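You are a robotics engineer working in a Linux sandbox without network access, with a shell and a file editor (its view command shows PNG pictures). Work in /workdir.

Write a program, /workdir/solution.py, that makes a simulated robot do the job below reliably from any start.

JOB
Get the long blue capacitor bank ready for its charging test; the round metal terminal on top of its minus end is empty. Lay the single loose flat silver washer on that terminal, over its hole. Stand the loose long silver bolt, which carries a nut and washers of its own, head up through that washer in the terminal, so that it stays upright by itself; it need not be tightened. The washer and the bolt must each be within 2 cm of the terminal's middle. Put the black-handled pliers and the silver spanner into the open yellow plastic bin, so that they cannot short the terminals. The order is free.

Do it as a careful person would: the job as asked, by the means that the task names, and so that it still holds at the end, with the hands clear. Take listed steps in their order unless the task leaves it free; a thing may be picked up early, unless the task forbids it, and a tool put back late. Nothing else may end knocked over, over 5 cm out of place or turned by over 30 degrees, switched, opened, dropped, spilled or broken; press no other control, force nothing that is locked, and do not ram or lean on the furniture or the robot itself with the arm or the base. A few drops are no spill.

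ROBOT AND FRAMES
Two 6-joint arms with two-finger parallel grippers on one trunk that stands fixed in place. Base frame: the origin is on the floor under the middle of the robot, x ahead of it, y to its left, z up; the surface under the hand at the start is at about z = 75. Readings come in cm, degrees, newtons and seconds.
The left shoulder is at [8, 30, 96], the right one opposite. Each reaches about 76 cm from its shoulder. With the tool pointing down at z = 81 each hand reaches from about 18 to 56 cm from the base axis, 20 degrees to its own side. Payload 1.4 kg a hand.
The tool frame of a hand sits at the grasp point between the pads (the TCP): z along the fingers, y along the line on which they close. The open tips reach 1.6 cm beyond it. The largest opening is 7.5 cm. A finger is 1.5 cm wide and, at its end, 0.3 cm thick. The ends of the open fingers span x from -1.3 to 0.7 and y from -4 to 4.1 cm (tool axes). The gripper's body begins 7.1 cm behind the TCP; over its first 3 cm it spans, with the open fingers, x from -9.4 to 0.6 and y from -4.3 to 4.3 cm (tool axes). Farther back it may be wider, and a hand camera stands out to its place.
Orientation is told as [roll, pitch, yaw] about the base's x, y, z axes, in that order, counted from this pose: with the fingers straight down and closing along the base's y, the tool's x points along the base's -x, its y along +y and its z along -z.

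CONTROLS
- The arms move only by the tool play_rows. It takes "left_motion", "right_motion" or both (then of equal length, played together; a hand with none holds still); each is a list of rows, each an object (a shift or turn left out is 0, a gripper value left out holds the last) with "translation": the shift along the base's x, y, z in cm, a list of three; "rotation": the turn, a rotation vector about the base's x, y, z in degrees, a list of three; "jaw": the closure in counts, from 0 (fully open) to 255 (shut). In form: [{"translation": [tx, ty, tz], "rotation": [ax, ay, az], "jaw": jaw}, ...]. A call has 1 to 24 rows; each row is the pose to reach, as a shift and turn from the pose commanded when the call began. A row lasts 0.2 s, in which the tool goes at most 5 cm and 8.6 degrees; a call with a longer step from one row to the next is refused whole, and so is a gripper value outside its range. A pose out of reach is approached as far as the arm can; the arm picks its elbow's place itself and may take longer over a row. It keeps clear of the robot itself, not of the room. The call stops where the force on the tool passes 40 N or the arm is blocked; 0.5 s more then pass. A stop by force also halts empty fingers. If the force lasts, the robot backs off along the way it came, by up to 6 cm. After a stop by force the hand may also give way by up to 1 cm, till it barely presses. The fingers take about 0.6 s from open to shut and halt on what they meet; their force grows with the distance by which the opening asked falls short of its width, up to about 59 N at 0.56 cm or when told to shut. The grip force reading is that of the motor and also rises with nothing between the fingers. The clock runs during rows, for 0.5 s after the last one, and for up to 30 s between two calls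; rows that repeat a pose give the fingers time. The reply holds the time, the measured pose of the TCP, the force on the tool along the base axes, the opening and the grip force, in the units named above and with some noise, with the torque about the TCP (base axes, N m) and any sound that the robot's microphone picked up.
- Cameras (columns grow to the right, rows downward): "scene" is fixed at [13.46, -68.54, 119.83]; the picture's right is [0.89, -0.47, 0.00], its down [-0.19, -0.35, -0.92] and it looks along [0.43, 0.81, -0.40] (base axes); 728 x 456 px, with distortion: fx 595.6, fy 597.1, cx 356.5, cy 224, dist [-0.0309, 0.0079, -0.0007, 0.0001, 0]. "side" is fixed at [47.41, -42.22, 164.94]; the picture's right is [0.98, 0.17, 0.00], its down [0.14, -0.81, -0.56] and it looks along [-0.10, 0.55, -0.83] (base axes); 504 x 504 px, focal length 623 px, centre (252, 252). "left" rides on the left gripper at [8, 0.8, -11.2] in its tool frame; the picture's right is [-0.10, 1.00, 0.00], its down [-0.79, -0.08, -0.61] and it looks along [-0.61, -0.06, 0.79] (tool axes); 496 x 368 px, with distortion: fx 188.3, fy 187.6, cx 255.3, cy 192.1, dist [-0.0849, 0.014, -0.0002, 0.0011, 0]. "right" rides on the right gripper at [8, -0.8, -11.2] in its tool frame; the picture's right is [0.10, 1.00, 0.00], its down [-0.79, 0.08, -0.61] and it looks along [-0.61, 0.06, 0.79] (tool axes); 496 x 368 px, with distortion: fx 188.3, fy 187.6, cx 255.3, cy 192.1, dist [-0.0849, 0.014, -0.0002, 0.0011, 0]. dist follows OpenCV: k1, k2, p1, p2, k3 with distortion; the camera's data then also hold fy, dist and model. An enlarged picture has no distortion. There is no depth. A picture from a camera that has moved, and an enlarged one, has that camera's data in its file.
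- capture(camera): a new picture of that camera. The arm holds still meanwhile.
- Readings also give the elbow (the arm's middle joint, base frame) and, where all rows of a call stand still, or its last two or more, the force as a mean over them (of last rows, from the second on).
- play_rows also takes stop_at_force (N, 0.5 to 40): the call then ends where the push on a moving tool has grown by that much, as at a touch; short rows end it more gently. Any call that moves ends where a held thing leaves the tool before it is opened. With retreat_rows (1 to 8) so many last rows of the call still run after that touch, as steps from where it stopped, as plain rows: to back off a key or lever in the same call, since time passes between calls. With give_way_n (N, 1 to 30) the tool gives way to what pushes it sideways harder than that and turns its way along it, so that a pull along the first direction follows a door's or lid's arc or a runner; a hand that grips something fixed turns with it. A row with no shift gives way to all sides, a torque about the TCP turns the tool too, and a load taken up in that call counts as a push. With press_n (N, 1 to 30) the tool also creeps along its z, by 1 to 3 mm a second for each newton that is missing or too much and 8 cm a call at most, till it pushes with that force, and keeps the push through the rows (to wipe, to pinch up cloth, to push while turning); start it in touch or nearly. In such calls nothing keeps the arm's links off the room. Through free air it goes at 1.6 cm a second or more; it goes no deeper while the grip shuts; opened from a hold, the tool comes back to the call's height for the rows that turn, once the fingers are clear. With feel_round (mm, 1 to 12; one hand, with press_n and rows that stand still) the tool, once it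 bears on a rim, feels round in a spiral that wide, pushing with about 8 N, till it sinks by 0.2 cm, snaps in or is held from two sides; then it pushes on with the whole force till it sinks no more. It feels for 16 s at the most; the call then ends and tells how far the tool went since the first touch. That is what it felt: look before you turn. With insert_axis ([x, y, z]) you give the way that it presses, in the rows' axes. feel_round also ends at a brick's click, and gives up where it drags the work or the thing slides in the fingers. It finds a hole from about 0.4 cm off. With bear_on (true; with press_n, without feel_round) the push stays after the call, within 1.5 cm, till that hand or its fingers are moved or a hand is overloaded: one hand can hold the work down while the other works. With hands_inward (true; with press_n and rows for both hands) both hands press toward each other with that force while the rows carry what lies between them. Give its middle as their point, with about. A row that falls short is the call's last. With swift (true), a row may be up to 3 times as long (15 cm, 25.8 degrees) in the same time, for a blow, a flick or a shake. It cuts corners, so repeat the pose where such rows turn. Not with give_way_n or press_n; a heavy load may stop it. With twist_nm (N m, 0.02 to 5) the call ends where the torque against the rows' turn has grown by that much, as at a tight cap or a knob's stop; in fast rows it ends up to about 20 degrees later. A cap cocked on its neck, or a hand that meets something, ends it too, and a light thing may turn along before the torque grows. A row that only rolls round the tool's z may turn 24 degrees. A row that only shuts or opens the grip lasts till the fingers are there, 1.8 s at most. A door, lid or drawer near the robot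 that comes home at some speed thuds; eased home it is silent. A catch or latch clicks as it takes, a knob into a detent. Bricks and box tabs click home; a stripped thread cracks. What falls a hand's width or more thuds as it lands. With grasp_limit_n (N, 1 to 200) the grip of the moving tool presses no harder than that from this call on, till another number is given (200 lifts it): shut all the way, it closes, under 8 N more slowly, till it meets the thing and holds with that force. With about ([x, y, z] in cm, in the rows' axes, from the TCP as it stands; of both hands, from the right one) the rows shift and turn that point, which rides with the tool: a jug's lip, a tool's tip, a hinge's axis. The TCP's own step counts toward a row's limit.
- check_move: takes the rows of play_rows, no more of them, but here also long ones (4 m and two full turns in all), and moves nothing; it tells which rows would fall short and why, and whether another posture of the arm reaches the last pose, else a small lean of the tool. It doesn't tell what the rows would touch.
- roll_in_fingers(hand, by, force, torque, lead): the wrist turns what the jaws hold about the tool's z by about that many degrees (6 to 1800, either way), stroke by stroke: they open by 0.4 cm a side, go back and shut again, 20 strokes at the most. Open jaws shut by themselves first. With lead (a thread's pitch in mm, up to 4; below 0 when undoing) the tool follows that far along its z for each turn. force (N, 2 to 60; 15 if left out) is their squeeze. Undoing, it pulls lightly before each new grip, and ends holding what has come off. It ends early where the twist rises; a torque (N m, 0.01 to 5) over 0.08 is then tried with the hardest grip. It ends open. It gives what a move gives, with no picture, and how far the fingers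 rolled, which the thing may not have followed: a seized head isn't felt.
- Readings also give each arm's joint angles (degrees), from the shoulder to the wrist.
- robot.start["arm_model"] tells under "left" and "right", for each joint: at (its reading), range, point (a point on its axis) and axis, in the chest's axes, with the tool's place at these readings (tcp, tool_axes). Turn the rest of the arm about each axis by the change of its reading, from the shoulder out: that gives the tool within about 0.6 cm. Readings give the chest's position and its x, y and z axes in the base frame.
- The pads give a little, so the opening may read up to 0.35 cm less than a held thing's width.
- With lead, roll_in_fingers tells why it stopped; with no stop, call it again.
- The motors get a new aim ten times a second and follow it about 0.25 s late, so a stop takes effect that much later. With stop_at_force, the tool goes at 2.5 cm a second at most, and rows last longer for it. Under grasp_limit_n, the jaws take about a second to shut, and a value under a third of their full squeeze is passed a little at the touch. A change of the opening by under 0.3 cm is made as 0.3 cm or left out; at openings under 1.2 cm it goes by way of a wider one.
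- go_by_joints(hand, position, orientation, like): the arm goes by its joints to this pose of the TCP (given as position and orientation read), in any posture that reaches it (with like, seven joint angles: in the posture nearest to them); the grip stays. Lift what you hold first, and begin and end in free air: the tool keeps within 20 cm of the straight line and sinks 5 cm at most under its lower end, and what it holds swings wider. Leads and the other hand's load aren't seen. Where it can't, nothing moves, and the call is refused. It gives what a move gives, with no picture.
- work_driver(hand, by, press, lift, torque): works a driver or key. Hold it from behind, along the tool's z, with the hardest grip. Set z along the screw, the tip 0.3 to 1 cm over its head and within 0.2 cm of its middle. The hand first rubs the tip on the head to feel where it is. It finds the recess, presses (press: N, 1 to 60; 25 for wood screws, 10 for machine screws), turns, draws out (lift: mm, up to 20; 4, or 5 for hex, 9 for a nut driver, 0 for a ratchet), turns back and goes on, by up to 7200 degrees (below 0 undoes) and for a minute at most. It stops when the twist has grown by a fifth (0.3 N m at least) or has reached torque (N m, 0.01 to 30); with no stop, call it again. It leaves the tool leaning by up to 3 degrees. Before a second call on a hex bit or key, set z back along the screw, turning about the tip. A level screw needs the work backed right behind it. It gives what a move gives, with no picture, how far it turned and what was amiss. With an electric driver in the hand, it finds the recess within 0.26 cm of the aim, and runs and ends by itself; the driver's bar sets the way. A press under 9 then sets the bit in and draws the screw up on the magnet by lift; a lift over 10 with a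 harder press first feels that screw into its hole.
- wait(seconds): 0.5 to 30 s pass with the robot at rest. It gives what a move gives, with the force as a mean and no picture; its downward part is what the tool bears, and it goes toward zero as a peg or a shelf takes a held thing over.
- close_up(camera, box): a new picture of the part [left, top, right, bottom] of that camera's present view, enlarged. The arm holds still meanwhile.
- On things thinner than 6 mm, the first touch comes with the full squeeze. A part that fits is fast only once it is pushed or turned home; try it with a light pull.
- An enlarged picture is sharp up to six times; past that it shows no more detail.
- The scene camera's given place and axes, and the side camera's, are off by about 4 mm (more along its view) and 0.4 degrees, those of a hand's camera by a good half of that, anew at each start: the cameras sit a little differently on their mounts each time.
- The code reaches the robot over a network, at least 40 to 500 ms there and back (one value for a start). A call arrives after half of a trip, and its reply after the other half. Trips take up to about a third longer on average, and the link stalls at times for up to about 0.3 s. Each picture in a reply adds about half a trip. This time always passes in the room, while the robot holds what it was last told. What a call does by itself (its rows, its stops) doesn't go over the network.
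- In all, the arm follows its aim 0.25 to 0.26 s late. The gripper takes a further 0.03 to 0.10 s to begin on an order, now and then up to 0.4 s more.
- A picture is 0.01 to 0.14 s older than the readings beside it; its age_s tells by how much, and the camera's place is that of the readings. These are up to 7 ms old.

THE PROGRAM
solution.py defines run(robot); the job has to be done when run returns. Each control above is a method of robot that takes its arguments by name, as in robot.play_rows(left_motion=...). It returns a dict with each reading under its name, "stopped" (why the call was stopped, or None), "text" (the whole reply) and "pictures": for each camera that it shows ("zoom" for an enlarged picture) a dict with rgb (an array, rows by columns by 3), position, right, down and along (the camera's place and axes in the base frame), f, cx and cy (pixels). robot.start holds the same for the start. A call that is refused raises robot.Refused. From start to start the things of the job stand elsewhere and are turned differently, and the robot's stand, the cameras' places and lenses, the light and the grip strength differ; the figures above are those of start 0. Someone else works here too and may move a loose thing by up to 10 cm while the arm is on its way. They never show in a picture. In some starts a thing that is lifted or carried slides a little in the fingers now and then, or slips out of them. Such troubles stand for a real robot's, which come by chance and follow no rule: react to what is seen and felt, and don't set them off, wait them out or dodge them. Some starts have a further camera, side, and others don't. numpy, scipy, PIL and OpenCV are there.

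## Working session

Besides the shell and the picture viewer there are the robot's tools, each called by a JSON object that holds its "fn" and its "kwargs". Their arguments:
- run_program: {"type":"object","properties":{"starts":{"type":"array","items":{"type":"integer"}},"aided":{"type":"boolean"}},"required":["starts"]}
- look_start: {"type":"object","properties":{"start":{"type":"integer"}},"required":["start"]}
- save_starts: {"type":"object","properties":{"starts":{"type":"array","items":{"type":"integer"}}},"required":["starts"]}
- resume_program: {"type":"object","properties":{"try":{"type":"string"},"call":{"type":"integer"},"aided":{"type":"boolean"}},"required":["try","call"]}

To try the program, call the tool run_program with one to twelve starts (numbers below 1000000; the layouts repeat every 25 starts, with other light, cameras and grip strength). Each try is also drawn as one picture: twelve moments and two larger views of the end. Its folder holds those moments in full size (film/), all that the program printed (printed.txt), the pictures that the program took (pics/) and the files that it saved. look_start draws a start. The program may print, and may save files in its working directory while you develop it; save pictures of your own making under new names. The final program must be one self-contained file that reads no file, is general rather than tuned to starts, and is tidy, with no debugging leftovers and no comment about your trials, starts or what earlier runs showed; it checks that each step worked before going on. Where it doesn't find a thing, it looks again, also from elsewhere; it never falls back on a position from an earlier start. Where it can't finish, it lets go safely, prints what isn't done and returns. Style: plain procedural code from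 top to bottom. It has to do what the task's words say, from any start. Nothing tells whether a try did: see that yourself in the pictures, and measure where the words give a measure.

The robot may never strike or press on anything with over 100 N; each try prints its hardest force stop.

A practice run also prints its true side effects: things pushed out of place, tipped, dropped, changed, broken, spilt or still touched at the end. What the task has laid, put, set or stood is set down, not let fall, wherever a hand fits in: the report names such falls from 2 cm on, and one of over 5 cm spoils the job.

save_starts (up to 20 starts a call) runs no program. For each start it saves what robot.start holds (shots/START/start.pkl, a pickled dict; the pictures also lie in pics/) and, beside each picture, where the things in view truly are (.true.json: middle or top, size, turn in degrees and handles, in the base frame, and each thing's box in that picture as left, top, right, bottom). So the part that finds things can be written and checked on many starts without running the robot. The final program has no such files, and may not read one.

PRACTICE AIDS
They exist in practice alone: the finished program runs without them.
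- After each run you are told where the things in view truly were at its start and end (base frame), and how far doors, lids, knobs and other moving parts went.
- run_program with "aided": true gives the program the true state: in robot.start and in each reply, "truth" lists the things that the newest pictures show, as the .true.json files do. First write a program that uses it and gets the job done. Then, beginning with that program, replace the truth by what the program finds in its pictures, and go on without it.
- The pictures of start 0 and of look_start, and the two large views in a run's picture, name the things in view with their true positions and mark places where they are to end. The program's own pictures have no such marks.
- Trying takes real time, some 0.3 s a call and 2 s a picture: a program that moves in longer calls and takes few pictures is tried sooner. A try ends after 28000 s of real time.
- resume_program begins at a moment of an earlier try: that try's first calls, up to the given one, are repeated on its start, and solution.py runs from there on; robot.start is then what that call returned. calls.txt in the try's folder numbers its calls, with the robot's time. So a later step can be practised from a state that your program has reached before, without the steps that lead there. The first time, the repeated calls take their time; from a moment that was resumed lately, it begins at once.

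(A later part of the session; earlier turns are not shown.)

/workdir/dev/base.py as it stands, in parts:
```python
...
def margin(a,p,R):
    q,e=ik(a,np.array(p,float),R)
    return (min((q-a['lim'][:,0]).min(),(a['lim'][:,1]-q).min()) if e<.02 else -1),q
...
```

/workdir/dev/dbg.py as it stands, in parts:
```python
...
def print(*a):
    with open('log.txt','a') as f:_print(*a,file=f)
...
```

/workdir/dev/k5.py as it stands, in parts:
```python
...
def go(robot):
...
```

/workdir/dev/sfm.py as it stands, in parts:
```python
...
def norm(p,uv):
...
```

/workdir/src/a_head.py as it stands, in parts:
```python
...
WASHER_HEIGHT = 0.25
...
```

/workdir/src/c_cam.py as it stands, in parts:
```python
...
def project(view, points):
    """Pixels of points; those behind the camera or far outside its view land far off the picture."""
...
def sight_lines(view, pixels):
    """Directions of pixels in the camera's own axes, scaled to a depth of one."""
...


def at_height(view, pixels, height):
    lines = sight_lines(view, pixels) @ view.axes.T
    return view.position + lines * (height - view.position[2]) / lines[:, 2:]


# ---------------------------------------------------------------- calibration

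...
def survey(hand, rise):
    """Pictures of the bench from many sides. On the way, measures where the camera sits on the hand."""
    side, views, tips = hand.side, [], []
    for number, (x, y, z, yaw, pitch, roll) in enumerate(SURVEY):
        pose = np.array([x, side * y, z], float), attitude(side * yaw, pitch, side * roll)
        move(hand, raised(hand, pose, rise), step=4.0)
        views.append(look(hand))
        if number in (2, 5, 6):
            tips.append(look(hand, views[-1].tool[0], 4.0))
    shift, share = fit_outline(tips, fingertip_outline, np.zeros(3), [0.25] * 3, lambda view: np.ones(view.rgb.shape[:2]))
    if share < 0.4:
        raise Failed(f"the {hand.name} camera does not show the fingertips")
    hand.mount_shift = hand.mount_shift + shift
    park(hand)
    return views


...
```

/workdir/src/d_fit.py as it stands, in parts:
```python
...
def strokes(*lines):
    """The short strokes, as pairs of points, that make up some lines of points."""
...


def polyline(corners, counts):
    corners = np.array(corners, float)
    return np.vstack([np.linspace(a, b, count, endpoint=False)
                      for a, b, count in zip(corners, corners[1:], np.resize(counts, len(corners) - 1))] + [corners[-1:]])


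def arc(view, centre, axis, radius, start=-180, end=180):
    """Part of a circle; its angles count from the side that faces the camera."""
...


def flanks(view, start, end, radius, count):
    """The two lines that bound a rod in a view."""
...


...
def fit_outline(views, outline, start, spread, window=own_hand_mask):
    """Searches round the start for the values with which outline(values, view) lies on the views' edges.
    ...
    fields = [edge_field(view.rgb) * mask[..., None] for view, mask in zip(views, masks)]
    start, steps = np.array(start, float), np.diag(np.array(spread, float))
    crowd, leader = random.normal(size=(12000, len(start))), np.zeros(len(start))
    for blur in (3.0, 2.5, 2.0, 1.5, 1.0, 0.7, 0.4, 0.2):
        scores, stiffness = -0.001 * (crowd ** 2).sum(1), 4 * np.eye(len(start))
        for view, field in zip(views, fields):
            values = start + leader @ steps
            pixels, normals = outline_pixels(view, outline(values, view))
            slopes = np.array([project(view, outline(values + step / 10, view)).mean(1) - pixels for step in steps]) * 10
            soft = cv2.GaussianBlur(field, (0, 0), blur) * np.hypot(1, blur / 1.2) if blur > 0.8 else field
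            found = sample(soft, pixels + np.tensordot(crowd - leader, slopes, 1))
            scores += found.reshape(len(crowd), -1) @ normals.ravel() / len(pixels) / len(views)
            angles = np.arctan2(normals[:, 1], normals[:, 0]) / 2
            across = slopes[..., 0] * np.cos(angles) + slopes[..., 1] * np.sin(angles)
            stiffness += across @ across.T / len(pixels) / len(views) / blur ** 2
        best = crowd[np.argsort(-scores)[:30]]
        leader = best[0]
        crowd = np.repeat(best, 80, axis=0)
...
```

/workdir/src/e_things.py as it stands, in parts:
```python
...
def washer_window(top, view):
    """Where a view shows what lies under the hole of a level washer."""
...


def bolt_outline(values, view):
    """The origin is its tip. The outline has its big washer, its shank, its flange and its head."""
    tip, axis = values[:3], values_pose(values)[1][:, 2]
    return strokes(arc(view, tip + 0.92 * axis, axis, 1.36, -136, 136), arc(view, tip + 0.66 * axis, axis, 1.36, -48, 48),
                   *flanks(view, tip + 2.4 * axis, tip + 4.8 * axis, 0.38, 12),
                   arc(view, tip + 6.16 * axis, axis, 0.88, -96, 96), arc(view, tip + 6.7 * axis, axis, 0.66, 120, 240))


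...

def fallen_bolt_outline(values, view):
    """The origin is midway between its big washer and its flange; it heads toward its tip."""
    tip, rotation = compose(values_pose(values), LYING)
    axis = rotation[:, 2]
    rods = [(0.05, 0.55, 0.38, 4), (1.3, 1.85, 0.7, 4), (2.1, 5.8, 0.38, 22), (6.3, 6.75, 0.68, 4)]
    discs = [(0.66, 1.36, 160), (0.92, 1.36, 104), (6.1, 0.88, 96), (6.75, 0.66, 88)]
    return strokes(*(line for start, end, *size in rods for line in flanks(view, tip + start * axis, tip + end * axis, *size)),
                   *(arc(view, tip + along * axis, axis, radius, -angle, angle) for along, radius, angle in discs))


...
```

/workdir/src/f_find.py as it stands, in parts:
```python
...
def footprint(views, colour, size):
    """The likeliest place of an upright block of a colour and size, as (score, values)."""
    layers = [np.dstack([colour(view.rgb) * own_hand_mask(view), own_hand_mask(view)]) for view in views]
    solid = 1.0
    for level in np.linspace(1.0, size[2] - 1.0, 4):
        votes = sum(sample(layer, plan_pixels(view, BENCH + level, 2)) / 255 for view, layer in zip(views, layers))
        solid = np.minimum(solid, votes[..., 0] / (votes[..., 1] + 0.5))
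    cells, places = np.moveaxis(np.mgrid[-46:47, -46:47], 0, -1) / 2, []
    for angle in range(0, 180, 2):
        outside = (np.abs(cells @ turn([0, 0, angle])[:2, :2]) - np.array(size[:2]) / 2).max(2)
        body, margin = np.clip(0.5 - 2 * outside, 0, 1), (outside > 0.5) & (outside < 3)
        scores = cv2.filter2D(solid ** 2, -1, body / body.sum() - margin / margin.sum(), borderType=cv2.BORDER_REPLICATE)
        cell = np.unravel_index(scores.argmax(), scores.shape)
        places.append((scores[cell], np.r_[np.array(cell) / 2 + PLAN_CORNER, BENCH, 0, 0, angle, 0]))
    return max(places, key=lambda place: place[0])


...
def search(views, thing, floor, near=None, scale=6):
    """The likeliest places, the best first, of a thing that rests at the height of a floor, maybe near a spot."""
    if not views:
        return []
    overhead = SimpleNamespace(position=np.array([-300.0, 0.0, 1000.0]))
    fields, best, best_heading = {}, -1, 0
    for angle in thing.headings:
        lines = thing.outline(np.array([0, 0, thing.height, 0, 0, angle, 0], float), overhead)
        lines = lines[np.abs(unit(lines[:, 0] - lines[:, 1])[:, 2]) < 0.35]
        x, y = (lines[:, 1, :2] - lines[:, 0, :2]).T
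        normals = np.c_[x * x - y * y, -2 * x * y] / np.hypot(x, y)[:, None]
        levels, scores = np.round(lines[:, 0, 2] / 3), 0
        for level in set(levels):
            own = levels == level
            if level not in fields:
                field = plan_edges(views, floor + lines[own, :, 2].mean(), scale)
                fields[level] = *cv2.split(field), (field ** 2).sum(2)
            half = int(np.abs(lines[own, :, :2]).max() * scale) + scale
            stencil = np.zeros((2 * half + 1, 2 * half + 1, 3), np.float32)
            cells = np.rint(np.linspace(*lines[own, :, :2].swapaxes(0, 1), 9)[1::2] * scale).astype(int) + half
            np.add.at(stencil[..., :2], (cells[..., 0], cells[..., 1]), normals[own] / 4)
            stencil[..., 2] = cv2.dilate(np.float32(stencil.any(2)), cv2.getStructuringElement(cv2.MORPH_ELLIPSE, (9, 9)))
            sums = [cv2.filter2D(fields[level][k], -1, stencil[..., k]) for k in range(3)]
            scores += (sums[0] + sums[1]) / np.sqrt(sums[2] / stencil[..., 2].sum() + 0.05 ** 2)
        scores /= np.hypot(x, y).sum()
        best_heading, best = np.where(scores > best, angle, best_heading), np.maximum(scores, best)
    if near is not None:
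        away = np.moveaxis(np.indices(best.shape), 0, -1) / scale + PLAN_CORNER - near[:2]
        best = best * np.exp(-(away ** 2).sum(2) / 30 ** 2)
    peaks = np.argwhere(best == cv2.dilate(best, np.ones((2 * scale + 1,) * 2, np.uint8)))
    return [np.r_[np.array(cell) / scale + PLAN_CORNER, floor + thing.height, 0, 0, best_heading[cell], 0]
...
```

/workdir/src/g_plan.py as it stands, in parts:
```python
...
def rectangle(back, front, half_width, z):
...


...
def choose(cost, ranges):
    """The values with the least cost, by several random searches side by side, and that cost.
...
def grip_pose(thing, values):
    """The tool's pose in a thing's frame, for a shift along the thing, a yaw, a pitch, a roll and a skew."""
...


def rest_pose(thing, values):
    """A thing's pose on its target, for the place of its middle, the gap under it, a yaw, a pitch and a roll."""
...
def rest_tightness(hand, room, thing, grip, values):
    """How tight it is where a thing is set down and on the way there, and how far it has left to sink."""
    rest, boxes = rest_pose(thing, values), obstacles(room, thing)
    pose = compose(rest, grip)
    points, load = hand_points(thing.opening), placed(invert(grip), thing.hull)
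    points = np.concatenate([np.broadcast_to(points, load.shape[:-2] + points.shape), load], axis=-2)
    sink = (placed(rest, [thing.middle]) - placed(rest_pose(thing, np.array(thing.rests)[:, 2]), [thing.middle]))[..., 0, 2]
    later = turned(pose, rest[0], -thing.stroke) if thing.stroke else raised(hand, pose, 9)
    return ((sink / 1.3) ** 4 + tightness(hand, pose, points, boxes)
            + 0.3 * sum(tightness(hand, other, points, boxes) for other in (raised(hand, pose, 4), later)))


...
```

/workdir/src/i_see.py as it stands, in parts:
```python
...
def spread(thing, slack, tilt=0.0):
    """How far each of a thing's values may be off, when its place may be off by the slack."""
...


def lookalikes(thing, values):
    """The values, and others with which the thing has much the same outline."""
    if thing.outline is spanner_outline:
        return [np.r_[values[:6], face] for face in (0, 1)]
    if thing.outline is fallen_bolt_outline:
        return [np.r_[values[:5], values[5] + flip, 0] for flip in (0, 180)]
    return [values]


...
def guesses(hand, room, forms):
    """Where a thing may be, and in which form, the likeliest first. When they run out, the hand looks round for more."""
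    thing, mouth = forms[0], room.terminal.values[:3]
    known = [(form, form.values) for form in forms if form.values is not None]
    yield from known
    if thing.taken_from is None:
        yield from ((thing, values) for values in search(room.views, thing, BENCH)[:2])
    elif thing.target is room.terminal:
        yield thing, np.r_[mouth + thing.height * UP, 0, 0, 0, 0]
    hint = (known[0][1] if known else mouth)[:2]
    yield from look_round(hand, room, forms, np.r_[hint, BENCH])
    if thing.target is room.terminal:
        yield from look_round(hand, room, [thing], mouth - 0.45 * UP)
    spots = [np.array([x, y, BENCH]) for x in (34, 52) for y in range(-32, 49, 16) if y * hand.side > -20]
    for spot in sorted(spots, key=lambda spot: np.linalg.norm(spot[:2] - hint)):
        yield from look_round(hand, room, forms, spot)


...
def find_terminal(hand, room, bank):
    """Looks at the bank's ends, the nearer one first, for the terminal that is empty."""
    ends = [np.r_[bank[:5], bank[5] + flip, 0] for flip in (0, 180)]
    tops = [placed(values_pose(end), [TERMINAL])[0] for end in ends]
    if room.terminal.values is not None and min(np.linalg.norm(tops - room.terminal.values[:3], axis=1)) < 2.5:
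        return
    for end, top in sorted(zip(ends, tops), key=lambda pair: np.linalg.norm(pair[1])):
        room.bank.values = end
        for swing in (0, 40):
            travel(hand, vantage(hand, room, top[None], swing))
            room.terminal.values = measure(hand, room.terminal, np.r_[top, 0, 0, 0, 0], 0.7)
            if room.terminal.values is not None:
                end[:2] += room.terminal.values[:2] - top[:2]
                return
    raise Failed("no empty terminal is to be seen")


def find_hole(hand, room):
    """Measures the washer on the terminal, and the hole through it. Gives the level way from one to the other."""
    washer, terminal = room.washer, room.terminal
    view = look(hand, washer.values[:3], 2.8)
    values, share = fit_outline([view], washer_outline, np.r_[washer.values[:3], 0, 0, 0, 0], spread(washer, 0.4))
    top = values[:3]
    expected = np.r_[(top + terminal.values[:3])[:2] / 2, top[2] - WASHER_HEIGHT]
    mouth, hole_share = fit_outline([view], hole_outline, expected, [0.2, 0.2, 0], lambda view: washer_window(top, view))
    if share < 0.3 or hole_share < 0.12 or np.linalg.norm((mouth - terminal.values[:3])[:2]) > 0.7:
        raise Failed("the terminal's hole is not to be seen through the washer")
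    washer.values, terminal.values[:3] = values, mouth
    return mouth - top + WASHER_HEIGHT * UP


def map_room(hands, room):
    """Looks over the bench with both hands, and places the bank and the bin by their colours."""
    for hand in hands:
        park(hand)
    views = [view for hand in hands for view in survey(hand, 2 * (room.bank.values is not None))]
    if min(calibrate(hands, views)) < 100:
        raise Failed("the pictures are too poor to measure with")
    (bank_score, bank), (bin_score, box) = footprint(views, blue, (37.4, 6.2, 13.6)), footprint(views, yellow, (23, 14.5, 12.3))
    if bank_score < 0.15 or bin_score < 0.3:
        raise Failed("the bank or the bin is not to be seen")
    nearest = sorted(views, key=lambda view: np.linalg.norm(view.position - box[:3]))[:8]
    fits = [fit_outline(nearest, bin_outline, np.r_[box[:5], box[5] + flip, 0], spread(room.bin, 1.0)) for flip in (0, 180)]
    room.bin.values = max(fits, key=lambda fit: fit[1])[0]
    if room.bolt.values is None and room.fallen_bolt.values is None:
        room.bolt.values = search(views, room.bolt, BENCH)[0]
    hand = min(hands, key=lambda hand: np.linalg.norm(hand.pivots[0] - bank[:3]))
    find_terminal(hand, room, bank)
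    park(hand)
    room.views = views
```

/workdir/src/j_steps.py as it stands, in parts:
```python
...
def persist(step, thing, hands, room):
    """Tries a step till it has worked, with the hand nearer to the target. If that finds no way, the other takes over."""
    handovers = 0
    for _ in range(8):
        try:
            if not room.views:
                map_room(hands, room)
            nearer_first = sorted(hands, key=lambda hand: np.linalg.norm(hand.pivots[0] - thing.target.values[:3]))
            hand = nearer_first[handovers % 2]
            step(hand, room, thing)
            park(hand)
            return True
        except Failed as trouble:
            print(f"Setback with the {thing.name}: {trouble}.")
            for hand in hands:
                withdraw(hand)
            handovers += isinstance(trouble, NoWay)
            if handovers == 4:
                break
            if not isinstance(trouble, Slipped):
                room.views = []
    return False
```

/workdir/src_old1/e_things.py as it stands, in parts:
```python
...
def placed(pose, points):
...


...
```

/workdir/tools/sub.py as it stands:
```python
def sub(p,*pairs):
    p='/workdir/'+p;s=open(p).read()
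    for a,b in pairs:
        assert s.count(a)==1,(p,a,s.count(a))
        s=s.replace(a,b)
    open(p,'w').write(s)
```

```bash
cd /workdir && cat > src/h_room.py <<'EOF'
# ---------------------------------------------------------------- what is known of the things

def make_thing(name, outline, hull, **known):
    """A thing's description, in its own frame.

    hull, solids: points round it, and boxes of it that the hand must keep out of.
    clear: the share of its outline that shows when it is truly there.
    twist, lean: how unsure its heading is, and its slopes on the bench and on the terminal.
    symmetry, grip_height, behind: the steps of yaw in which it can be taken, and where the fingertips go.
    opening, width, force: the fingers before the grip, and what they read and press with in it.
    grips, rests: the ranges that choose() may use for grip_pose() and rest_pose().
    slant: how far from lengthwise it may lie on its target. stroke: how far it is turned there at a time.
    """
    low, high = hull.min(0), hull.max(0)
    usual = dict(middle=(low + high) / 2, height=-low[2], radius=np.linalg.norm(high - low) / 2 + 1.0,
                 values=None, grip=None, taken_from=None, twist=0, lean=(0, 0), headings=[0], symmetry=1,
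                 behind=0.0, flat=True, tolerance=(0.06, 0.12), force=200, slant=90, stroke=0)
    return SimpleNamespace(name=name, outline=outline, hull=hull, **(usual | known))


def block_points(back, front, half_width, low, high):
    return np.vstack([rectangle(back, front, half_width, z) for z in (low, high)])


def fixed(value=0):
    return value, value, value, 1


def make_room():
    any_yaw = (-210, 210, 0, 9999)
    upright_in_middle = [fixed(), fixed(), fixed(), any_yaw, fixed(), fixed()]
    room = SimpleNamespace(views=[], clear_spot=SimpleNamespace(values=None, floor=0.0))
    room.body = SimpleNamespace(values=np.zeros(7), solids=[
        ((0, -45, 0), (18.5, 45, 84)), ((0, -38, 84), (17, -22, 102)), ((0, 22, 84), (17, 38, 102))])
    room.bank = SimpleNamespace(values=None, solids=[
        ((-18.7, -3.1, 0), (18.7, 3.1, 13.4)), ((-18.3, -1.5, 0), (-15.3, 1.5, 19))])
    room.bin = make_thing(
        "bin", bin_outline, block_points(-11.5, 11.5, 7.2, 0, 12.3), clear=0.3, twist=3, floor=0.3,
        solids=[((-11.6, -7.3, 0), (-10.1, 7.3, 12.3)), ((11.1, -7.3, 0), (11.6, 7.3, 6.9)),
                ((-11.6, 6.8, 0), (11.6, 7.3, 12.3)), ((-11.6, -7.3, 0), (11.6, -6.8, 12.3)),
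                ((11.1, 5.9, 0), (11.6, 7.3, 12.3)), ((11.1, -7.3, 0), (11.6, -5.9, 12.3))])
    room.terminal = make_thing(
        "terminal", terminal_outline, block_points(-1.1, 1.1, 1.1, -0.8, 0), clear=0.4, floor=0.0)
    room.spanner = make_thing(
        "spanner", spanner_outline, block_points(-8.7, 8.7, 1.5, -0.4, 0.4),
        clear=0.32, twist=6, headings=range(0, 360, 4), target=room.bin, slant=25,
        symmetry=180, grip_height=0.05, tolerance=(0.2, 0.2), opening=3.2, width=(0.8, 1.8),
        grips=[(-4, 4, 0, 3), any_yaw, (0, 38, 8, 30), (-8, 8, 0, 6), (-10, 10, 0, 10)],
        rests=[(-2, 2, 0, 5), (-4.5, 4.5, 3.5, 3), (0, 1, 0, 0.5), any_yaw, (-9, 9, 0, 5), (-14, 14, 0, 20)])
    room.pliers = make_thing(
        "pliers", pliers_outline,
        np.vstack([block_points(-11.5, -4, 3.2, -0.6, 0.6), block_points(-4, 5, 1.3, -0.5, 0.5)]),
        clear=0.32, twist=6, headings=range(0, 360, 4), target=room.bin, slant=25,
        symmetry=180, grip_height=-0.15, tolerance=(0.2, 0.2), opening=4.0, width=(1.8, 3.2),
        grips=[fixed(-1.6), any_yaw, (0, 38, 8, 30), (-8, 8, 0, 8), (-14, 14, 0, 14)],
        rests=[(-2, 2, 0, 5), (-2.5, 2.5, -1.5, 3), (0, 1.6, 0, 1.5), any_yaw, (-12, 12, 0, 9), (-8, 8, 0, 8)])
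    room.washer = make_thing(
        "washer", washer_outline, block_points(-1.2, 1.2, 1.2, -WASHER_HEIGHT, 0),
        clear=0.36, lean=(0, 0.12), target=room.terminal,
        grip_height=0.2, behind=0.14, opening=3.3, width=(2.1, 2.6), force=12,
        grips=[fixed(), any_yaw, (10, 38, 10, 15), fixed(), fixed()], rests=upright_in_middle)
    room.bolt = make_thing(
        "bolt", bolt_outline, block_points(-1.35, 1.35, 1.35, 0, 6.8), solids=[((-1.35, -1.35, 0), (1.35, 1.35, 6.8))],
        clear=0.38, lean=(0.03, 0.03), target=room.terminal, stroke=60, turned=0,
        grip_height=5.1, behind=0.4, flat=False, opening=3.2, width=(1.3, 2.1),
        grips=[fixed(), any_yaw, (10, 35, 10, 15), fixed(), fixed()], rests=upright_in_middle)
    spot = [(2, 8, 5.5, 2), (-3, 2, 0, 2), fixed()]
    stand_up = ([fixed(-2.3), fixed(), (38, 45, 45, 5), fixed(), fixed()], [*spot, any_yaw, fixed(-95.2), fixed()])
    lay_anew = ([(-0.6, 2.65, -0.6, 1.5), any_yaw, (0, 45, 20, 30), (-8, 8, 0, 8), (-14, 14, 0, 14)],
                [*spot, (-180, 180, 15, 60), fixed(), fixed()])
    room.fallen_bolt = make_thing(
        "fallen bolt", fallen_bolt_outline, block_points(-3.4, 3.4, 1.36, -1.12, 1.6),
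        clear=0.28, twist=12, headings=range(0, 360, 6), target=room.clear_spot, moves=[stand_up, lay_anew],
        symmetry=180, grip_height=-0.3, tolerance=(0.15, 0.2), opening=4.0, width=(0.4, 2.9))
    return room


EOF
python - <<'EOF'
exec(open('/workdir/tools/sub.py').read())
sub('src/c_cam.py',('''    shift, share = fit_outline(tips, fingertip_outline, np.zeros(3), [0.25] * 3, lambda view: np.ones(view.rgb.shape[:2]))
''','''    shift, share = fit_outline(tips, fingertip_outline, np.zeros(3), [0.25] * 3,
                               lambda view: np.ones(view.rgb.shape[:2]))
'''))
sub('src/d_fit.py',('''    corners = np.array(corners, float)
    return np.vstack([np.linspace(a, b, count, endpoint=False)
                      for a, b, count in zip(corners, corners[1:], np.resize(counts, len(corners) - 1))] + [corners[-1:]])
''','''    corners = np.array(corners, float)
    legs = zip(corners, corners[1:], np.resize(counts, len(corners) - 1))
    return np.vstack([np.linspace(a, b, count, endpoint=False) for a, b, count in legs] + [corners[-1:]])
'''),('''            slopes = np.array([project(view, outline(values + step / 10, view)).mean(1) - pixels for step in steps]) * 10
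''','''            nudged = np.array([project(view, outline(values + step / 10, view)).mean(1) for step in steps])
            slopes = (nudged - pixels) * 10
'''))
sub('src/e_things.py',('''    return strokes(arc(view, tip + 0.92 * axis, axis, 1.36, -136, 136), arc(view, tip + 0.66 * axis, axis, 1.36, -48, 48),
                   *flanks(view, tip + 2.4 * axis, tip + 4.8 * axis, 0.38, 12),
                   arc(view, tip + 6.16 * axis, axis, 0.88, -96, 96), arc(view, tip + 6.7 * axis, axis, 0.66, 120, 240))
''','''    rims = [(0.92, 1.36, -136, 136), (0.66, 1.36, -48, 48), (6.16, 0.88, -96, 96), (6.7, 0.66, 120, 240)]
    return strokes(*(arc(view, tip + along * axis, axis, *size) for along, *size in rims),
                   *flanks(view, tip + 2.4 * axis, tip + 4.8 * axis, 0.38, 12))
'''),('''    discs = [(0.66, 1.36, 160), (0.92, 1.36, 104), (6.1, 0.88, 96), (6.75, 0.66, 88)]
    return strokes(*(line for start, end, *size in rods for line in flanks(view, tip + start * axis, tip + end * axis, *size)),
                   *(arc(view, tip + along * axis, axis, radius, -angle, angle) for along, radius, angle in discs))
''','''    rims = [(0.66, 1.36, -160, 160), (0.92, 1.36, -104, 104), (6.1, 0.88, -96, 96), (6.75, 0.66, -88, 88)]
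    sides = [line for start, end, *size in rods for line in flanks(view, tip + start * axis, tip + end * axis, *size)]
    return strokes(*sides, *(arc(view, tip + along * axis, axis, *size) for along, *size in rims))
'''))
sub('src/f_find.py',('''        scores = cv2.filter2D(solid ** 2, -1, body / body.sum() - margin / margin.sum(), borderType=cv2.BORDER_REPLICATE)
''','''        stencil = body / body.sum() - margin / margin.sum()
        scores = cv2.filter2D(solid ** 2, -1, stencil, borderType=cv2.BORDER_REPLICATE)
'''),('''            stencil[..., 2] = cv2.dilate(np.float32(stencil.any(2)), cv2.getStructuringElement(cv2.MORPH_ELLIPSE, (9, 9)))
''','''            stencil[..., 2] = cv2.dilate(np.float32(stencil.any(2)), disc)
'''),('''    fields, best, best_heading = {}, -1, 0
''','''    disc = cv2.getStructuringElement(cv2.MORPH_ELLIPSE, (9, 9))
    fields, best, best_heading = {}, -1, 0
'''))
sub('src/g_plan.py',('''    sink = (placed(rest, [thing.middle]) - placed(rest_pose(thing, np.array(thing.rests)[:, 2]), [thing.middle]))[..., 0, 2]
''','''    lowest = rest_pose(thing, np.array(thing.rests)[:, 2])
    sink = (placed(rest, [thing.middle]) - placed(lowest, [thing.middle]))[..., 0, 2]
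'''))
sub('src/i_see.py',('''    """Where a thing may be, and in which form, the likeliest first. When they run out, the hand looks round for more."""
''','''    """Where a thing may be, and in which form, the likeliest first. When they run out, the hand looks for more."""
'''),('''    mouth, hole_share = fit_outline([view], hole_outline, expected, [0.2, 0.2, 0], lambda view: washer_window(top, view))
''','''    mouth, hole_share = fit_outline([view], hole_outline, expected, [0.2, 0.2, 0],
                                    lambda view: washer_window(top, view))
'''),('''    (bank_score, bank), (bin_score, box) = footprint(views, blue, (37.4, 6.2, 13.6)), footprint(views, yellow, (23, 14.5, 12.3))
''','''    bank_score, bank = footprint(views, blue, (37.4, 6.2, 13.6))
    bin_score, box = footprint(views, yellow, (23, 14.5, 12.3))
'''),('''    fits = [fit_outline(nearest, bin_outline, np.r_[box[:5], box[5] + flip, 0], spread(room.bin, 1.0)) for flip in (0, 180)]
''','''    fits = [fit_outline(nearest, bin_outline, values, spread(room.bin, 1.0)) for values in both_ways(box)]
'''),('''def lookalikes(thing, values):''','''def both_ways(values):
    return [np.r_[values[:5], values[5] + flip, 0] for flip in (0, 180)]


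def lookalikes(thing, values):'''),('''        return [np.r_[values[:5], values[5] + flip, 0] for flip in (0, 180)]
    return [values]''','''        return both_ways(values)
    return [values]'''),('''    ends = [np.r_[bank[:5], bank[5] + flip, 0] for flip in (0, 180)]
''','''    ends = both_ways(bank)
'''))
sub('src/j_steps.py',('''    """Tries a step till it has worked, with the hand nearer to the target. If that finds no way, the other takes over."""
''','''    """Tries a step till it has worked, with the hand nearer to the target. If that finds no way, the other tries."""
'''))
EOF
awk 'length>120 {print FILENAME":"FNR": "length}' src/*.py
cat src/[a-z]_*.py > /tmp/new.py; cat src_old5/[a-z]_*.py > /tmp/old.py
python - <<'EOF'
import importlib.util,numpy as np
def load(p):
    s=importlib.util.spec_from_file_location('m',p);m=importlib.util.module_from_spec(s);s.loader.exec_module(m);return m
a,b=load('/tmp/old.py'),load('/tmp/new.py')
ra,rb=a.make_room(),b.make_room()
for k in vars(ra):
    if k=='views':continue
    x,y=vars(getattr(ra,k)),vars(getattr(rb,k))
    for n in x:
        if n in('outline','target'):continue
        if repr(x[n])!=repr(y[n]):print(k,n,x[n],y[n])
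from types import SimpleNamespace as S
v=S(position=np.array([10,3,90.]));val=np.array([30,2,75,0.02,0,30,0.])
for f in('bolt_outline','fallen_bolt_outline'):
    p,q=getattr(a,f)(val,v),getattr(b,f)(val,v)
    print(f,np.abs(np.sort(p.reshape(len(p),-1),0)-np.sort(q.reshape(len(q),-1),0)).max())
import ast,re
src=open('/tmp/new.py').read();t=ast.parse(src)
names=[n.name for n in t.body if isinstance(n,(ast.FunctionDef,ast.ClassDef))]+[x.id for n in t.body if isinstance(n,ast.Assign) for x in ast.walk(n.targets[0]) if isinstance(x,ast.Name)]
print([n for n in names if len(re.findall(r'\b'+n+r'\b',src))<2])
print(re.findall(r'\n{4,}',src).__len__())
EOF
grep -n -B3 '^# -----' /tmp/new.py | head -80
```

```text
bolt_outline 0.0
fallen_bolt_outline 0.0
['at_height']
0
36-    """A thing is not, or no longer, in the fingers."""
37-
38-
39:# ---------------------------------------------------------------- geometry
--
112-            for k in range(1, count + 1)]
113-
114-
115:# ---------------------------------------------------------------- arms
--
348-    return opening(hand)
349-
350-
351:# ---------------------------------------------------------------- cameras
--
426-    return view.position + lines * (height - view.position[2]) / lines[:, 2:]
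427-
428-
429:# ---------------------------------------------------------------- calibration
--
536-    set_jaw(hand, FULL_OPENING)
537-
538-
539:# ---------------------------------------------------------------- outlines
--
625-    return values, found / seen
626-
627-
628:# ---------------------------------------------------------------- things
--
738-    return placed(values_pose(values), BIN_LINES)
739-
740-
741:# ---------------------------------------------------------------- searching the bench
--
829-            for cell in sorted(map(tuple, peaks), key=lambda cell: -best[cell])[:16]]
830-
831-
832:# ---------------------------------------------------------------- room to move
--
968-    return compose(rest_pose(thing, values), thing.grip)
969-
970-
971:# ---------------------------------------------------------------- what is known of the things
--
1045-    return room
1046-
1047-
1048:# ---------------------------------------------------------------- finding things
--
1194-    room.views = views
1195-
1196-
1197:# ---------------------------------------------------------------- taking and letting go
--
1300-            action(hand)
1301-
1302-
1303:# ---------------------------------------------------------------- the steps of the job
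```

```bash
cd /workdir && python - <<'EOF'
exec(open('/workdir/tools/sub.py').read())
s='''def at_height(view, pixels, height):
    lines = sight_lines(view, pixels) @ view.axes.T
    return view.position + lines * (height - view.position[2]) / lines[:, 2:]


'''
sub('src/c_cam.py',(s,''))
open('/workdir/dev/dbg.py','a').write('\n'+s)
EOF
cat > fin.sh <<'EOF'
#!/bin/bash
cd /workdir; cat src/[a-z]_*.py > solution.py; python -c "import solution"; wc -l solution.py; md5sum solution.py
EOF
chmod +x fin.sh; ./fin.sh; df -h /workdir | tail -1
```

```text
1500 solution.py
f2eaa81bc88ae1c284affca18785d3f0  solution.py
/dev/vda        252G  4.5G   77G   6% /
```

{"fn": "run_program", "kwargs": {"starts": [100,101,103,105,106,107]}}

```text
start 100: the program ran to its end; ended at 609 s after 372 calls; force stops 0; side effects: none; picture: runs/048_start100/film.png
truly, at the start (base frame, cm): washer middle [53.0, 10.0, 75.1], turned -90.0 degrees; supercapacitor bank middle [43.5, 34.9, 82.1], turned -82.0 degrees; minus terminal bolt middle [34.0, 25.0, 78.4], turned -90.0 degrees; pliers middle [38.8, 10.1, 75.6], turned 81.0 degrees; parts bin middle [53.9, -8.2, 81.2], turned 91.0 degrees; spanner middle [36.0, -9.0, 75.4], turned -90.0 degrees; minus terminal nut middle [34.0, 25.0, 76.5], turned to 90.0 degrees (shut 0.0, open 12470.0); minus terminal washer middle [34.0, 25.0, 75.8], slid to -0.02 (shut 0.0, open 4.3); marker pen middle [47.0, -34.0, 75.9], turned 7.0 degrees; pen middle [45.0, -41.0, 75.5], turned -6.0 degrees; glass fuse middle [57.0, -23.5, 75.3], turned -65.0 degrees; plus terminal washer middle [41.3, 50.6, 89.4], slid to -0.0 (shut 0.0, open 2.7); plus spring washer middle [41.3, 50.6, 89.6], slid to 0.03 (shut 0.0, open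 2.8); plus terminal nut middle [41.3, 50.6, 90.0], turned to 90.0 degrees (shut 0.0, open 7862.0); plus terminal bolt middle [41.3, 50.6, 91.1], turned -82.0 degrees; pliers handle middle [36.7, 10.3, 75.6], turned to 5.0 degrees (shut 0.0, open 34.0)
truly, at the end (base frame, cm): washer middle [45.8, 18.4, 89.4], turned -86.0 degrees; supercapacitor bank middle [43.4, 34.9, 82.1], turned -82.0 degrees; minus terminal bolt middle [45.8, 18.3, 92.5], turned 116.0 degrees; pliers middle [53.4, -10.3, 76.1], turned 5.0 degrees; parts bin middle [53.9, -8.2, 81.2], turned 91.0 degrees; spanner middle [53.5, -6.1, 75.8], turned -178.0 degrees; plus terminal bolt middle [41.3, 50.6, 91.1], turned -82.0 degrees; minus terminal nut middle [45.8, 18.3, 90.6], turned to 90.0 degrees (shut 0.0, open 12470.0); minus spring washer middle [45.8, 18.3, 90.1], slid to 0.03 (shut 0.0, open 4.4); minus terminal washer middle [45.8, 18.3, 89.9], slid to -0.02 (shut 0.0, open 4.3); plus terminal nut middle [41.3, 50.6, 90.0], turned to 90.0 degrees (shut 0.0, open 7862.0); plus terminal washer middle [41.3, 50.6, 89.4], slid to -0.0 (shut 0.0, open 2.7); pen middle [45.0, -41.0, 75.5], turned -6.0 degrees; marker pen middle [47.0, -34.0, 75.9], turned 7.0 degrees; adapter minus wire middle [53.0, 36.6, 75.2]; adapter plus wire middle [51.4, 44.0, 75.4]
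truly, parts that move: minus terminal nut turns from 0 (shut) to 12470 (open) degrees: 90 at the start, 90 to 90 on the way, 90 at the end; minus terminal washer slides from 0 (shut) to 43 (open) mm: -0.2 at the start, -0.2 to -0.2 on the way, -0.2 at the end; plus terminal washer slides from 0 (shut) to 27 (open) mm: -0 at the start, -0 to -0 on the way, -0 at the end; plus spring washer slides from 0 (shut) to 28 (open) mm: 0.3 at the start, 0.3 to 0.3 on the way, 0.3 at the end; plus terminal nut turns from 0 (shut) to 7862 (open) degrees: 90 at the start, 90 to 90 on the way, 90 at the end; pliers handle turns from 0 (shut) to 34 (open) degrees: 5 at the start, -0 to 5 on the way, 0.1 at the end; black alligator clip lever turns from 0 (shut) to 38 (open) degrees: -0 at the start, -0 to -0 on the way, -0 at the end; multimeter range dial turns from 0 (shut) to 180 (open) degrees: 54 at the start, 54 to 54 on the way, 54 at the end
The job is done.

start 101: the program ran to its end; ended at 601 s after 349 calls; force stops 0; side effects: none; picture: runs/048_start101/film.png
truly, at the start (base frame, cm): washer middle [48.0, 5.0, 75.1], turned -90.0 degrees; supercapacitor bank middle [38.5, 29.9, 82.1], turned -82.0 degrees; minus terminal bolt middle [29.0, 20.0, 78.4], turned -90.0 degrees; pliers middle [33.8, 5.1, 75.6], turned 81.0 degrees; parts bin middle [48.0, -17.0, 81.2], turned -90.0 degrees; spanner middle [28.6, -18.1, 75.4], turned 84.0 degrees; marker pen middle [42.0, -39.0, 75.9], turned 7.0 degrees; minus terminal nut middle [29.0, 20.0, 76.5], turned to 90.0 degrees (shut 0.0, open 12470.0); minus terminal washer middle [29.0, 20.0, 75.8], slid to -0.02 (shut 0.0, open 4.3); plus terminal washer middle [36.3, 45.6, 89.4], slid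 to -0.0 (shut 0.0, open 2.7); plus spring washer middle [36.3, 45.6, 89.6], slid to 0.03 (shut 0.0, open 2.8); plus terminal nut middle [36.3, 45.6, 90.0], turned to 90.0 degrees (shut 0.0, open 7862.0); plus terminal bolt middle [36.3, 45.6, 91.1], turned -82.0 degrees; glass fuse middle [52.0, -28.5, 75.3], turned -65.0 degrees; pen middle [40.0, -46.0, 75.5], turned -6.0 degrees; ceramic fuse middle [56.0, -29.7, 75.3], turned -105.0 degrees
truly, at the end (base frame, cm): washer middle [40.8, 13.4, 89.4], turned -104.0 degrees; supercapacitor bank middle [38.5, 29.9, 82.1], turned -82.0 degrees; minus terminal bolt middle [40.8, 13.3, 92.5], turned 98.0 degrees; pliers middle [46.9, -17.3, 76.5], turned 0.0 degrees; parts bin middle [48.0, -17.0, 81.2], turned -90.0 degrees; spanner middle [47.7, -19.2, 75.8], turned 0.0 degrees; plus terminal bolt middle [36.3, 45.6, 91.1], turned -82.0 degrees; plus terminal nut middle [36.3, 45.6, 90.0], turned to 90.0 degrees (shut 0.0, open 7862.0); plus terminal washer middle [36.3, 45.6, 89.4], slid to -0.0 (shut 0.0, open 2.7); minus terminal nut middle [40.8, 13.3, 90.6], turned to 90.0 degrees (shut 0.0, open 12470.0); minus spring washer middle [40.8, 13.3, 90.1], slid to 0.03 (shut 0.0, open 4.4); minus terminal washer middle [40.8, 13.3, 89.9], slid to -0.02 (shut 0.0, open 4.3); marker pen middle [42.0, -39.0, 75.9], turned 7.0 degrees; pen middle [40.0, -46.0, 75.5], turned -6.0 degrees; adapter plus wire middle [46.4, 39.0, 75.4]; adapter minus wire middle [48.0, 31.6, 75.2]
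truly, parts that move: minus terminal nut turns from 0 (shut) to 12470 (open) degrees: 90 at the start, 90 to 90 on the way, 90 at the end; minus terminal washer slides from 0 (shut) to 43 (open) mm: -0.2 at the start, -0.2 to -0.2 on the way, -0.2 at the end; plus terminal washer slides from 0 (shut) to 27 (open) mm: -0 at the start, -0 to -0 on the way, -0 at the end; plus spring washer slides from 0 (shut) to 28 (open) mm: 0.3 at the start, 0.3 to 0.3 on the way, 0.3 at the end; plus terminal nut turns from 0 (shut) to 7862 (open) degrees: 90 at the start, 90 to 90 on the way, 90 at the end; pliers handle turns from 0 (shut) to 34 (open) degrees: 5 at the start, -0 to 5 on the way, 0 at the end; black alligator clip lever turns from 0 (shut) to 38 (open) degrees: -0 at the start, -0 to -0 on the way, -0 at the end; multimeter range dial turns from 0 (shut) to 180 (open) degrees: 54 at the start, 54 to 54 on the way, 54 at the end
The job is done.

start 103: the program ran to its end; ended at 1209 s after 740 calls; force stops 0; side effects: none; picture: runs/048_start103/film.png
truly, at the start (base frame, cm): washer middle [58.0, 10.0, 75.1], turned -90.0 degrees; supercapacitor bank middle [48.5, 34.9, 82.1], turned -82.0 degrees; minus terminal bolt middle [39.0, 25.0, 78.4], turned -90.0 degrees; pliers middle [43.8, 10.1, 75.6], turned 81.0 degrees; parts bin middle [58.0, -12.0, 81.2], turned -90.0 degrees; spanner middle [38.2, -10.0, 75.4], turned 83.0 degrees; minus terminal nut middle [39.0, 25.0, 76.5], turned to 90.0 degrees (shut 0.0, open 12470.0); minus terminal washer middle [39.0, 25.0, 75.8], slid to -0.02 (shut 0.0, open 4.3); marker pen middle [52.0, -34.0, 75.9], turned 7.0 degrees; pen middle [50.0, -41.0, 75.5], turned -6.0 degrees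; plus terminal washer middle [46.3, 50.6, 89.4], slid to -0.0 (shut 0.0, open 2.7); plus spring washer middle [46.3, 50.6, 89.6], slid to 0.03 (shut 0.0, open 2.8); plus terminal nut middle [46.3, 50.6, 90.0], turned to 90.0 degrees (shut 0.0, open 7862.0); plus terminal bolt middle [46.3, 50.6, 91.1], turned -82.0 degrees; adapter minus wire middle [58.0, 36.6, 75.2]; pliers handle middle [41.7, 10.3, 75.6], turned to 5.0 degrees (shut 0.0, open 34.0)
truly, at the end (base frame, cm): washer middle [50.8, 18.3, 89.4], turned -85.0 degrees; supercapacitor bank middle [48.4, 34.9, 82.1], turned -82.0 degrees; minus terminal bolt middle [50.8, 18.3, 92.5], turned 28.0 degrees; pliers middle [57.7, -12.3, 76.5], turned 2.0 degrees; parts bin middle [58.0, -12.0, 81.2], turned -90.0 degrees; spanner middle [57.8, -14.4, 75.8], turned -6.0 degrees; plus terminal bolt middle [46.3, 50.6, 91.1], turned -82.0 degrees; minus terminal nut middle [50.8, 18.3, 90.6], turned to 90.0 degrees (shut 0.0, open 12470.0); plus terminal nut middle [46.3, 50.6, 90.0], turned to 90.0 degrees (shut 0.0, open 7862.0); minus spring washer middle [50.8, 18.3, 90.1], slid to 0.03 (shut 0.0, open 4.4); minus terminal washer middle [50.8, 18.3, 89.9], slid to -0.02 (shut 0.0, open 4.3); plus terminal washer middle [46.3, 50.6, 89.4], slid to -0.0 (shut 0.0, open 2.7); pen middle [50.0, -41.0, 75.5], turned -6.0 degrees; marker pen middle [52.0, -34.0, 75.9], turned 7.0 degrees; adapter minus wire middle [58.0, 36.6, 75.2]; adapter plus wire middle [56.4, 44.0, 75.4]
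truly, parts that move: minus terminal nut turns from 0 (shut) to 12470 (open) degrees: 90 at the start, 90 to 90 on the way, 90 at the end; minus terminal washer slides from 0 (shut) to 43 (open) mm: -0.2 at the start, -0.2 to -0.2 on the way, -0.2 at the end; plus terminal washer slides from 0 (shut) to 27 (open) mm: -0 at the start, -0 to -0 on the way, -0 at the end; plus spring washer slides from 0 (shut) to 28 (open) mm: 0.3 at the start, 0.3 to 0.3 on the way, 0.3 at the end; plus terminal nut turns from 0 (shut) to 7862 (open) degrees: 90 at the start, 90 to 90 on the way, 90 at the end; pliers handle turns from 0 (shut) to 34 (open) degrees: 5 at the start, -0 to 5 on the way, 0 at the end; black alligator clip lever turns from 0 (shut) to 38 (open) degrees: -0 at the start, -0 to -0 on the way, -0 at the end; minus spring washer slides from 0 (shut) to 44 (open) mm: 0.3 at the start, 0.3 to 0.3 on the way, 0.3 at the end
Setback with the bolt: the washer has moved off the hole.
The job is done.

start 105: the program ran to its end; ended at 578 s after 347 calls; force stops 0; side effects: none; picture: runs/048_start105/film.png
truly, at the start (base frame, cm): washer middle [48.0, 10.0, 75.1], turned -90.0 degrees; supercapacitor bank middle [38.5, 34.9, 82.1], turned -82.0 degrees; minus terminal bolt middle [29.0, 25.0, 78.4], turned -90.0 degrees; pliers middle [33.8, 10.1, 75.6], turned 81.0 degrees; parts bin middle [48.0, -12.0, 81.2], turned -90.0 degrees; spanner middle [30.0, -14.0, 75.4], turned -85.0 degrees; minus terminal nut middle [29.0, 25.0, 76.5], turned to 90.0 degrees (shut 0.0, open 12470.0); marker pen middle [42.0, -34.0, 75.9], turned 7.0 degrees; minus terminal washer middle [29.0, 25.0, 75.8], slid to -0.02 (shut 0.0, open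 4.3); pen middle [40.0, -41.0, 75.5], turned -6.0 degrees; glass fuse middle [52.0, -23.5, 75.3], turned -65.0 degrees; plus terminal washer middle [36.3, 50.6, 89.4], slid to -0.0 (shut 0.0, open 2.7); plus spring washer middle [36.3, 50.6, 89.6], slid to 0.03 (shut 0.0, open 2.8); plus terminal nut middle [36.3, 50.6, 90.0], turned to 90.0 degrees (shut 0.0, open 7862.0); ceramic fuse middle [56.0, -24.7, 75.3], turned -105.0 degrees; plus terminal bolt middle [36.3, 50.6, 91.1], turned -82.0 degrees
truly, at the end (base frame, cm): washer middle [41.0, 18.4, 89.4], turned -101.0 degrees; supercapacitor bank middle [38.5, 34.9, 82.1], turned -82.0 degrees; minus terminal bolt middle [40.9, 18.3, 92.5], turned 109.0 degrees; pliers middle [48.4, -12.1, 76.4], turned 3.0 degrees; parts bin middle [48.0, -11.9, 81.2], turned -90.0 degrees; spanner middle [48.1, -13.6, 75.8], turned -180.0 degrees; minus terminal nut middle [40.9, 18.3, 90.6], turned to 90.0 degrees (shut 0.0, open 12470.0); minus spring washer middle [40.9, 18.3, 90.1], slid to 0.03 (shut 0.0, open 4.4); minus terminal washer middle [40.9, 18.3, 89.9], slid to -0.02 (shut 0.0, open 4.3); plus terminal bolt middle [36.3, 50.6, 91.1], turned -82.0 degrees; plus terminal nut middle [36.3, 50.6, 90.0], turned to 90.0 degrees (shut 0.0, open 7862.0); plus terminal washer middle [36.3, 50.6, 89.4], slid to -0.0 (shut 0.0, open 2.7); marker pen middle [42.0, -34.0, 75.9], turned 7.0 degrees; pen middle [40.0, -41.0, 75.5], turned -6.0 degrees; adapter minus wire middle [48.0, 36.6, 75.2]; adapter plus wire middle [46.4, 44.0, 75.4]
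truly, parts that move: minus terminal nut turns from 0 (shut) to 12470 (open) degrees: 90 at the start, 90 to 90 on the way, 90 at the end; minus terminal washer slides from 0 (shut) to 43 (open) mm: -0.2 at the start, -0.2 to -0.2 on the way, -0.2 at the end; plus terminal washer slides from 0 (shut) to 27 (open) mm: -0 at the start, -0 to -0 on the way, -0 at the end; plus spring washer slides from 0 (shut) to 28 (open) mm: 0.3 at the start, 0.3 to 0.3 on the way, 0.3 at the end; plus terminal nut turns from 0 (shut) to 7862 (open) degrees: 90 at the start, 90 to 90 on the way, 90 at the end; pliers handle turns from 0 (shut) to 34 (open) degrees: 5 at the start, -0 to 5 on the way, 0 at the end; black alligator clip lever turns from 0 (shut) to 38 (open) degrees: -0 at the start, -0 to -0 on the way, -0 at the end; multimeter range dial turns from 0 (shut) to 180 (open) degrees: 54 at the start, 54 to 54 on the way, 54 at the end
The job is done.

start 106: the program ran to its end; ended at 1178 s after 604 calls; force stops 0; side effects: none; picture: runs/048_start106/film.png
truly, at the start (base frame, cm): washer middle [48.0, 0.0, 75.1], turned -90.0 degrees; supercapacitor bank middle [38.5, 24.9, 82.1], turned -82.0 degrees; minus terminal bolt middle [29.0, 15.0, 78.4], turned -90.0 degrees; pliers middle [33.8, 0.1, 75.6], turned 81.0 degrees; parts bin middle [51.8, -19.4, 81.2], turned 81.0 degrees; spanner middle [30.0, -29.9, 75.4], turned -75.0 degrees; plus terminal washer middle [36.3, 40.6, 89.4], slid to -0.0 (shut 0.0, open 2.7); plus terminal nut middle [36.3, 40.6, 90.0], turned to 90.0 degrees (shut 0.0, open 7862.0); plus terminal bolt middle [36.3, 40.6, 91.1], turned -82.0 degrees; glass fuse middle [52.0, -33.5, 75.3], turned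 -65.0 degrees; marker pen middle [42.0, -44.0, 75.9], turned 7.0 degrees; minus terminal nut middle [29.0, 15.0, 76.5], turned to 90.0 degrees (shut 0.0, open 12470.0); minus terminal washer middle [29.0, 15.0, 75.8], slid to -0.02 (shut 0.0, open 4.3); adapter plus wire middle [46.4, 34.0, 75.4]; ceramic fuse middle [56.0, -34.7, 75.3], turned -105.0 degrees; adapter minus wire middle [48.0, 26.6, 75.2]
truly, at the end (base frame, cm): washer middle [40.8, 8.4, 89.4], turned -106.0 degrees; supercapacitor bank middle [38.4, 24.9, 82.1], turned -82.0 degrees; minus terminal bolt middle [40.8, 8.3, 92.5], turned 95.0 degrees; pliers middle [51.9, -21.5, 76.0], turned -8.0 degrees; parts bin middle [51.7, -19.6, 81.2], turned 81.0 degrees; spanner middle [52.6, -16.9, 75.8], turned -16.0 degrees; plus terminal bolt middle [36.3, 40.6, 91.1], turned -82.0 degrees; plus terminal nut middle [36.3, 40.6, 90.0], turned to 90.0 degrees (shut 0.0, open 7862.0); plus terminal washer middle [36.3, 40.6, 89.4], slid to -0.0 (shut 0.0, open 2.7); minus terminal nut middle [40.8, 8.3, 90.6], turned to 90.0 degrees (shut 0.0, open 12470.0); minus spring washer middle [40.8, 8.3, 90.1], slid to 0.03 (shut 0.0, open 4.4); minus terminal washer middle [40.8, 8.3, 89.9], slid to -0.02 (shut 0.0, open 4.3); marker pen middle [42.0, -44.0, 75.9], turned 7.0 degrees; adapter plus wire middle [46.4, 34.0, 75.4]; adapter plus wire middle [45.5, 42.3, 75.5]; red tape flag middle [46.9, 39.6, 75.2], turned -90.0 degrees
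truly, parts that move: plus terminal washer slides from 0 (shut) to 27 (open) mm: -0 at the start, -0 to -0 on the way, -0 at the end; plus terminal nut turns from 0 (shut) to 7862 (open) degrees: 90 at the start, 90 to 90 on the way, 90 at the end; minus terminal nut turns from 0 (shut) to 12470 (open) degrees: 90 at the start, 90 to 90 on the way, 90 at the end; minus terminal washer slides from 0 (shut) to 43 (open) mm: -0.2 at the start, -0.2 to -0.2 on the way, -0.2 at the end; black alligator clip lever turns from 0 (shut) to 38 (open) degrees: -0 at the start, -0 to -0 on the way, -0 at the end; pliers handle turns from 0 (shut) to 34 (open) degrees: 5 at the start, -0 to 5 on the way, 0 at the end; plus spring washer slides from 0 (shut) to 28 (open) mm: 0.3 at the start, 0.3 to 0.3 on the way, 0.3 at the end; multimeter range dial turns from 0 (shut) to 180 (open) degrees: 54 at the start, 54 to 54 on the way, 54 at the end
Setback with the bolt: the terminal's hole is not to be seen through the washer.
The job is done.

start 107: the program ran to its end; ended at 1004 s after 670 calls; force stops 0; side effects: none; picture: runs/048_start107/film.png
truly, at the start (base frame, cm): washer middle [53.0, 0.0, 75.1], turned -90.0 degrees; supercapacitor bank middle [43.5, 24.9, 82.1], turned -82.0 degrees; minus terminal bolt middle [34.0, 15.0, 78.4], turned -90.0 degrees; pliers middle [38.8, 0.1, 75.6], turned 81.0 degrees; parts bin middle [56.2, -19.5, 81.2], turned -90.0 degrees; spanner middle [37.9, -20.6, 75.4], turned -88.0 degrees; plus terminal washer middle [41.3, 40.6, 89.4], slid to -0.0 (shut 0.0, open 2.7); plus terminal nut middle [41.3, 40.6, 90.0], turned to 90.0 degrees (shut 0.0, open 7862.0); plus terminal bolt middle [41.3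, 40.6, 91.1], turned -82.0 degrees; minus terminal nut middle [34.0, 15.0, 76.5], turned to 90.0 degrees (shut 0.0, open 12470.0); marker pen middle [47.0, -44.0, 75.9], turned 7.0 degrees; minus terminal washer middle [34.0, 15.0, 75.8], slid to -0.02 (shut 0.0, open 4.3); glass fuse middle [57.0, -33.5, 75.3], turned -65.0 degrees; pen middle [45.0, -51.0, 75.5], turned -6.0 degrees; adapter plus wire middle [51.4, 34.0, 75.4]; ceramic fuse middle [61.0, -34.7, 75.3], turned -105.0 degrees
truly, at the end (base frame, cm): washer middle [45.7, 8.4, 89.4], turned -87.0 degrees; supercapacitor bank middle [43.5, 24.9, 82.1], turned -82.0 degrees; minus terminal bolt middle [45.9, 8.3, 92.5], turned 88.0 degrees; pliers middle [56.3, -19.6, 76.4], turned 2.0 degrees; parts bin middle [56.2, -19.4, 81.2], turned -90.0 degrees; spanner middle [56.3, -21.1, 75.8], turned 179.0 degrees; plus terminal bolt middle [41.3, 40.6, 91.1], turned -82.0 degrees; plus terminal nut middle [41.3, 40.6, 90.0], turned to 90.0 degrees (shut 0.0, open 7862.0); plus terminal washer middle [41.3, 40.6, 89.4], slid to -0.0 (shut 0.0, open 2.7); minus terminal nut middle [45.9, 8.3, 90.6], turned to 90.0 degrees (shut 0.0, open 12470.0); minus spring washer middle [45.9, 8.3, 90.1], slid to 0.03 (shut 0.0, open 4.4); minus terminal washer middle [45.9, 8.3, 89.9], slid to -0.02 (shut 0.0, open 4.3); marker pen middle [47.0, -44.0, 75.9], turned 7.0 degrees; adapter plus wire middle [51.4, 34.0, 75.4]; fan rotor middle [34.6, 62.8, 85.8], turned to -0.0 degrees (shut 0.0, open 360.0); pen middle [45.0, -51.0, 75.5], turned -6.0 degrees
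truly, parts that move: plus terminal washer slides from 0 (shut) to 27 (open) mm: -0 at the start, -0 to -0 on the way, -0 at the end; plus terminal nut turns from 0 (shut) to 7862 (open) degrees: 90 at the start, 90 to 90 on the way, 90 at the end; minus terminal nut turns from 0 (shut) to 12470 (open) degrees: 90 at the start, 90 to 90 on the way, 90 at the end; minus terminal washer slides from 0 (shut) to 43 (open) mm: -0.2 at the start, -0.2 to -0.2 on the way, -0.2 at the end; black alligator clip lever turns from 0 (shut) to 38 (open) degrees: -0 at the start, -0 to -0 on the way, -0 at the end; fan rotor turns from 0 (shut) to 360 (open) degrees: -0 at the start, -0 to -0 on the way, -0 at the end; pliers handle turns from 0 (shut) to 34 (open) degrees: 5 at the start, -0 to 5 on the way, -0 at the end; plus spring washer slides from 0 (shut) to 28 (open) mm: 0.3 at the start, 0.3 to 0.3 on the way, 0.3 at the end
Setback with the washer: stopped in row 8 (left hand): the held thing left the tool; the commanded pose is now the measured one.
Setback with the bolt: the terminal's hole is not to be seen through the washer.
The job is done.
```

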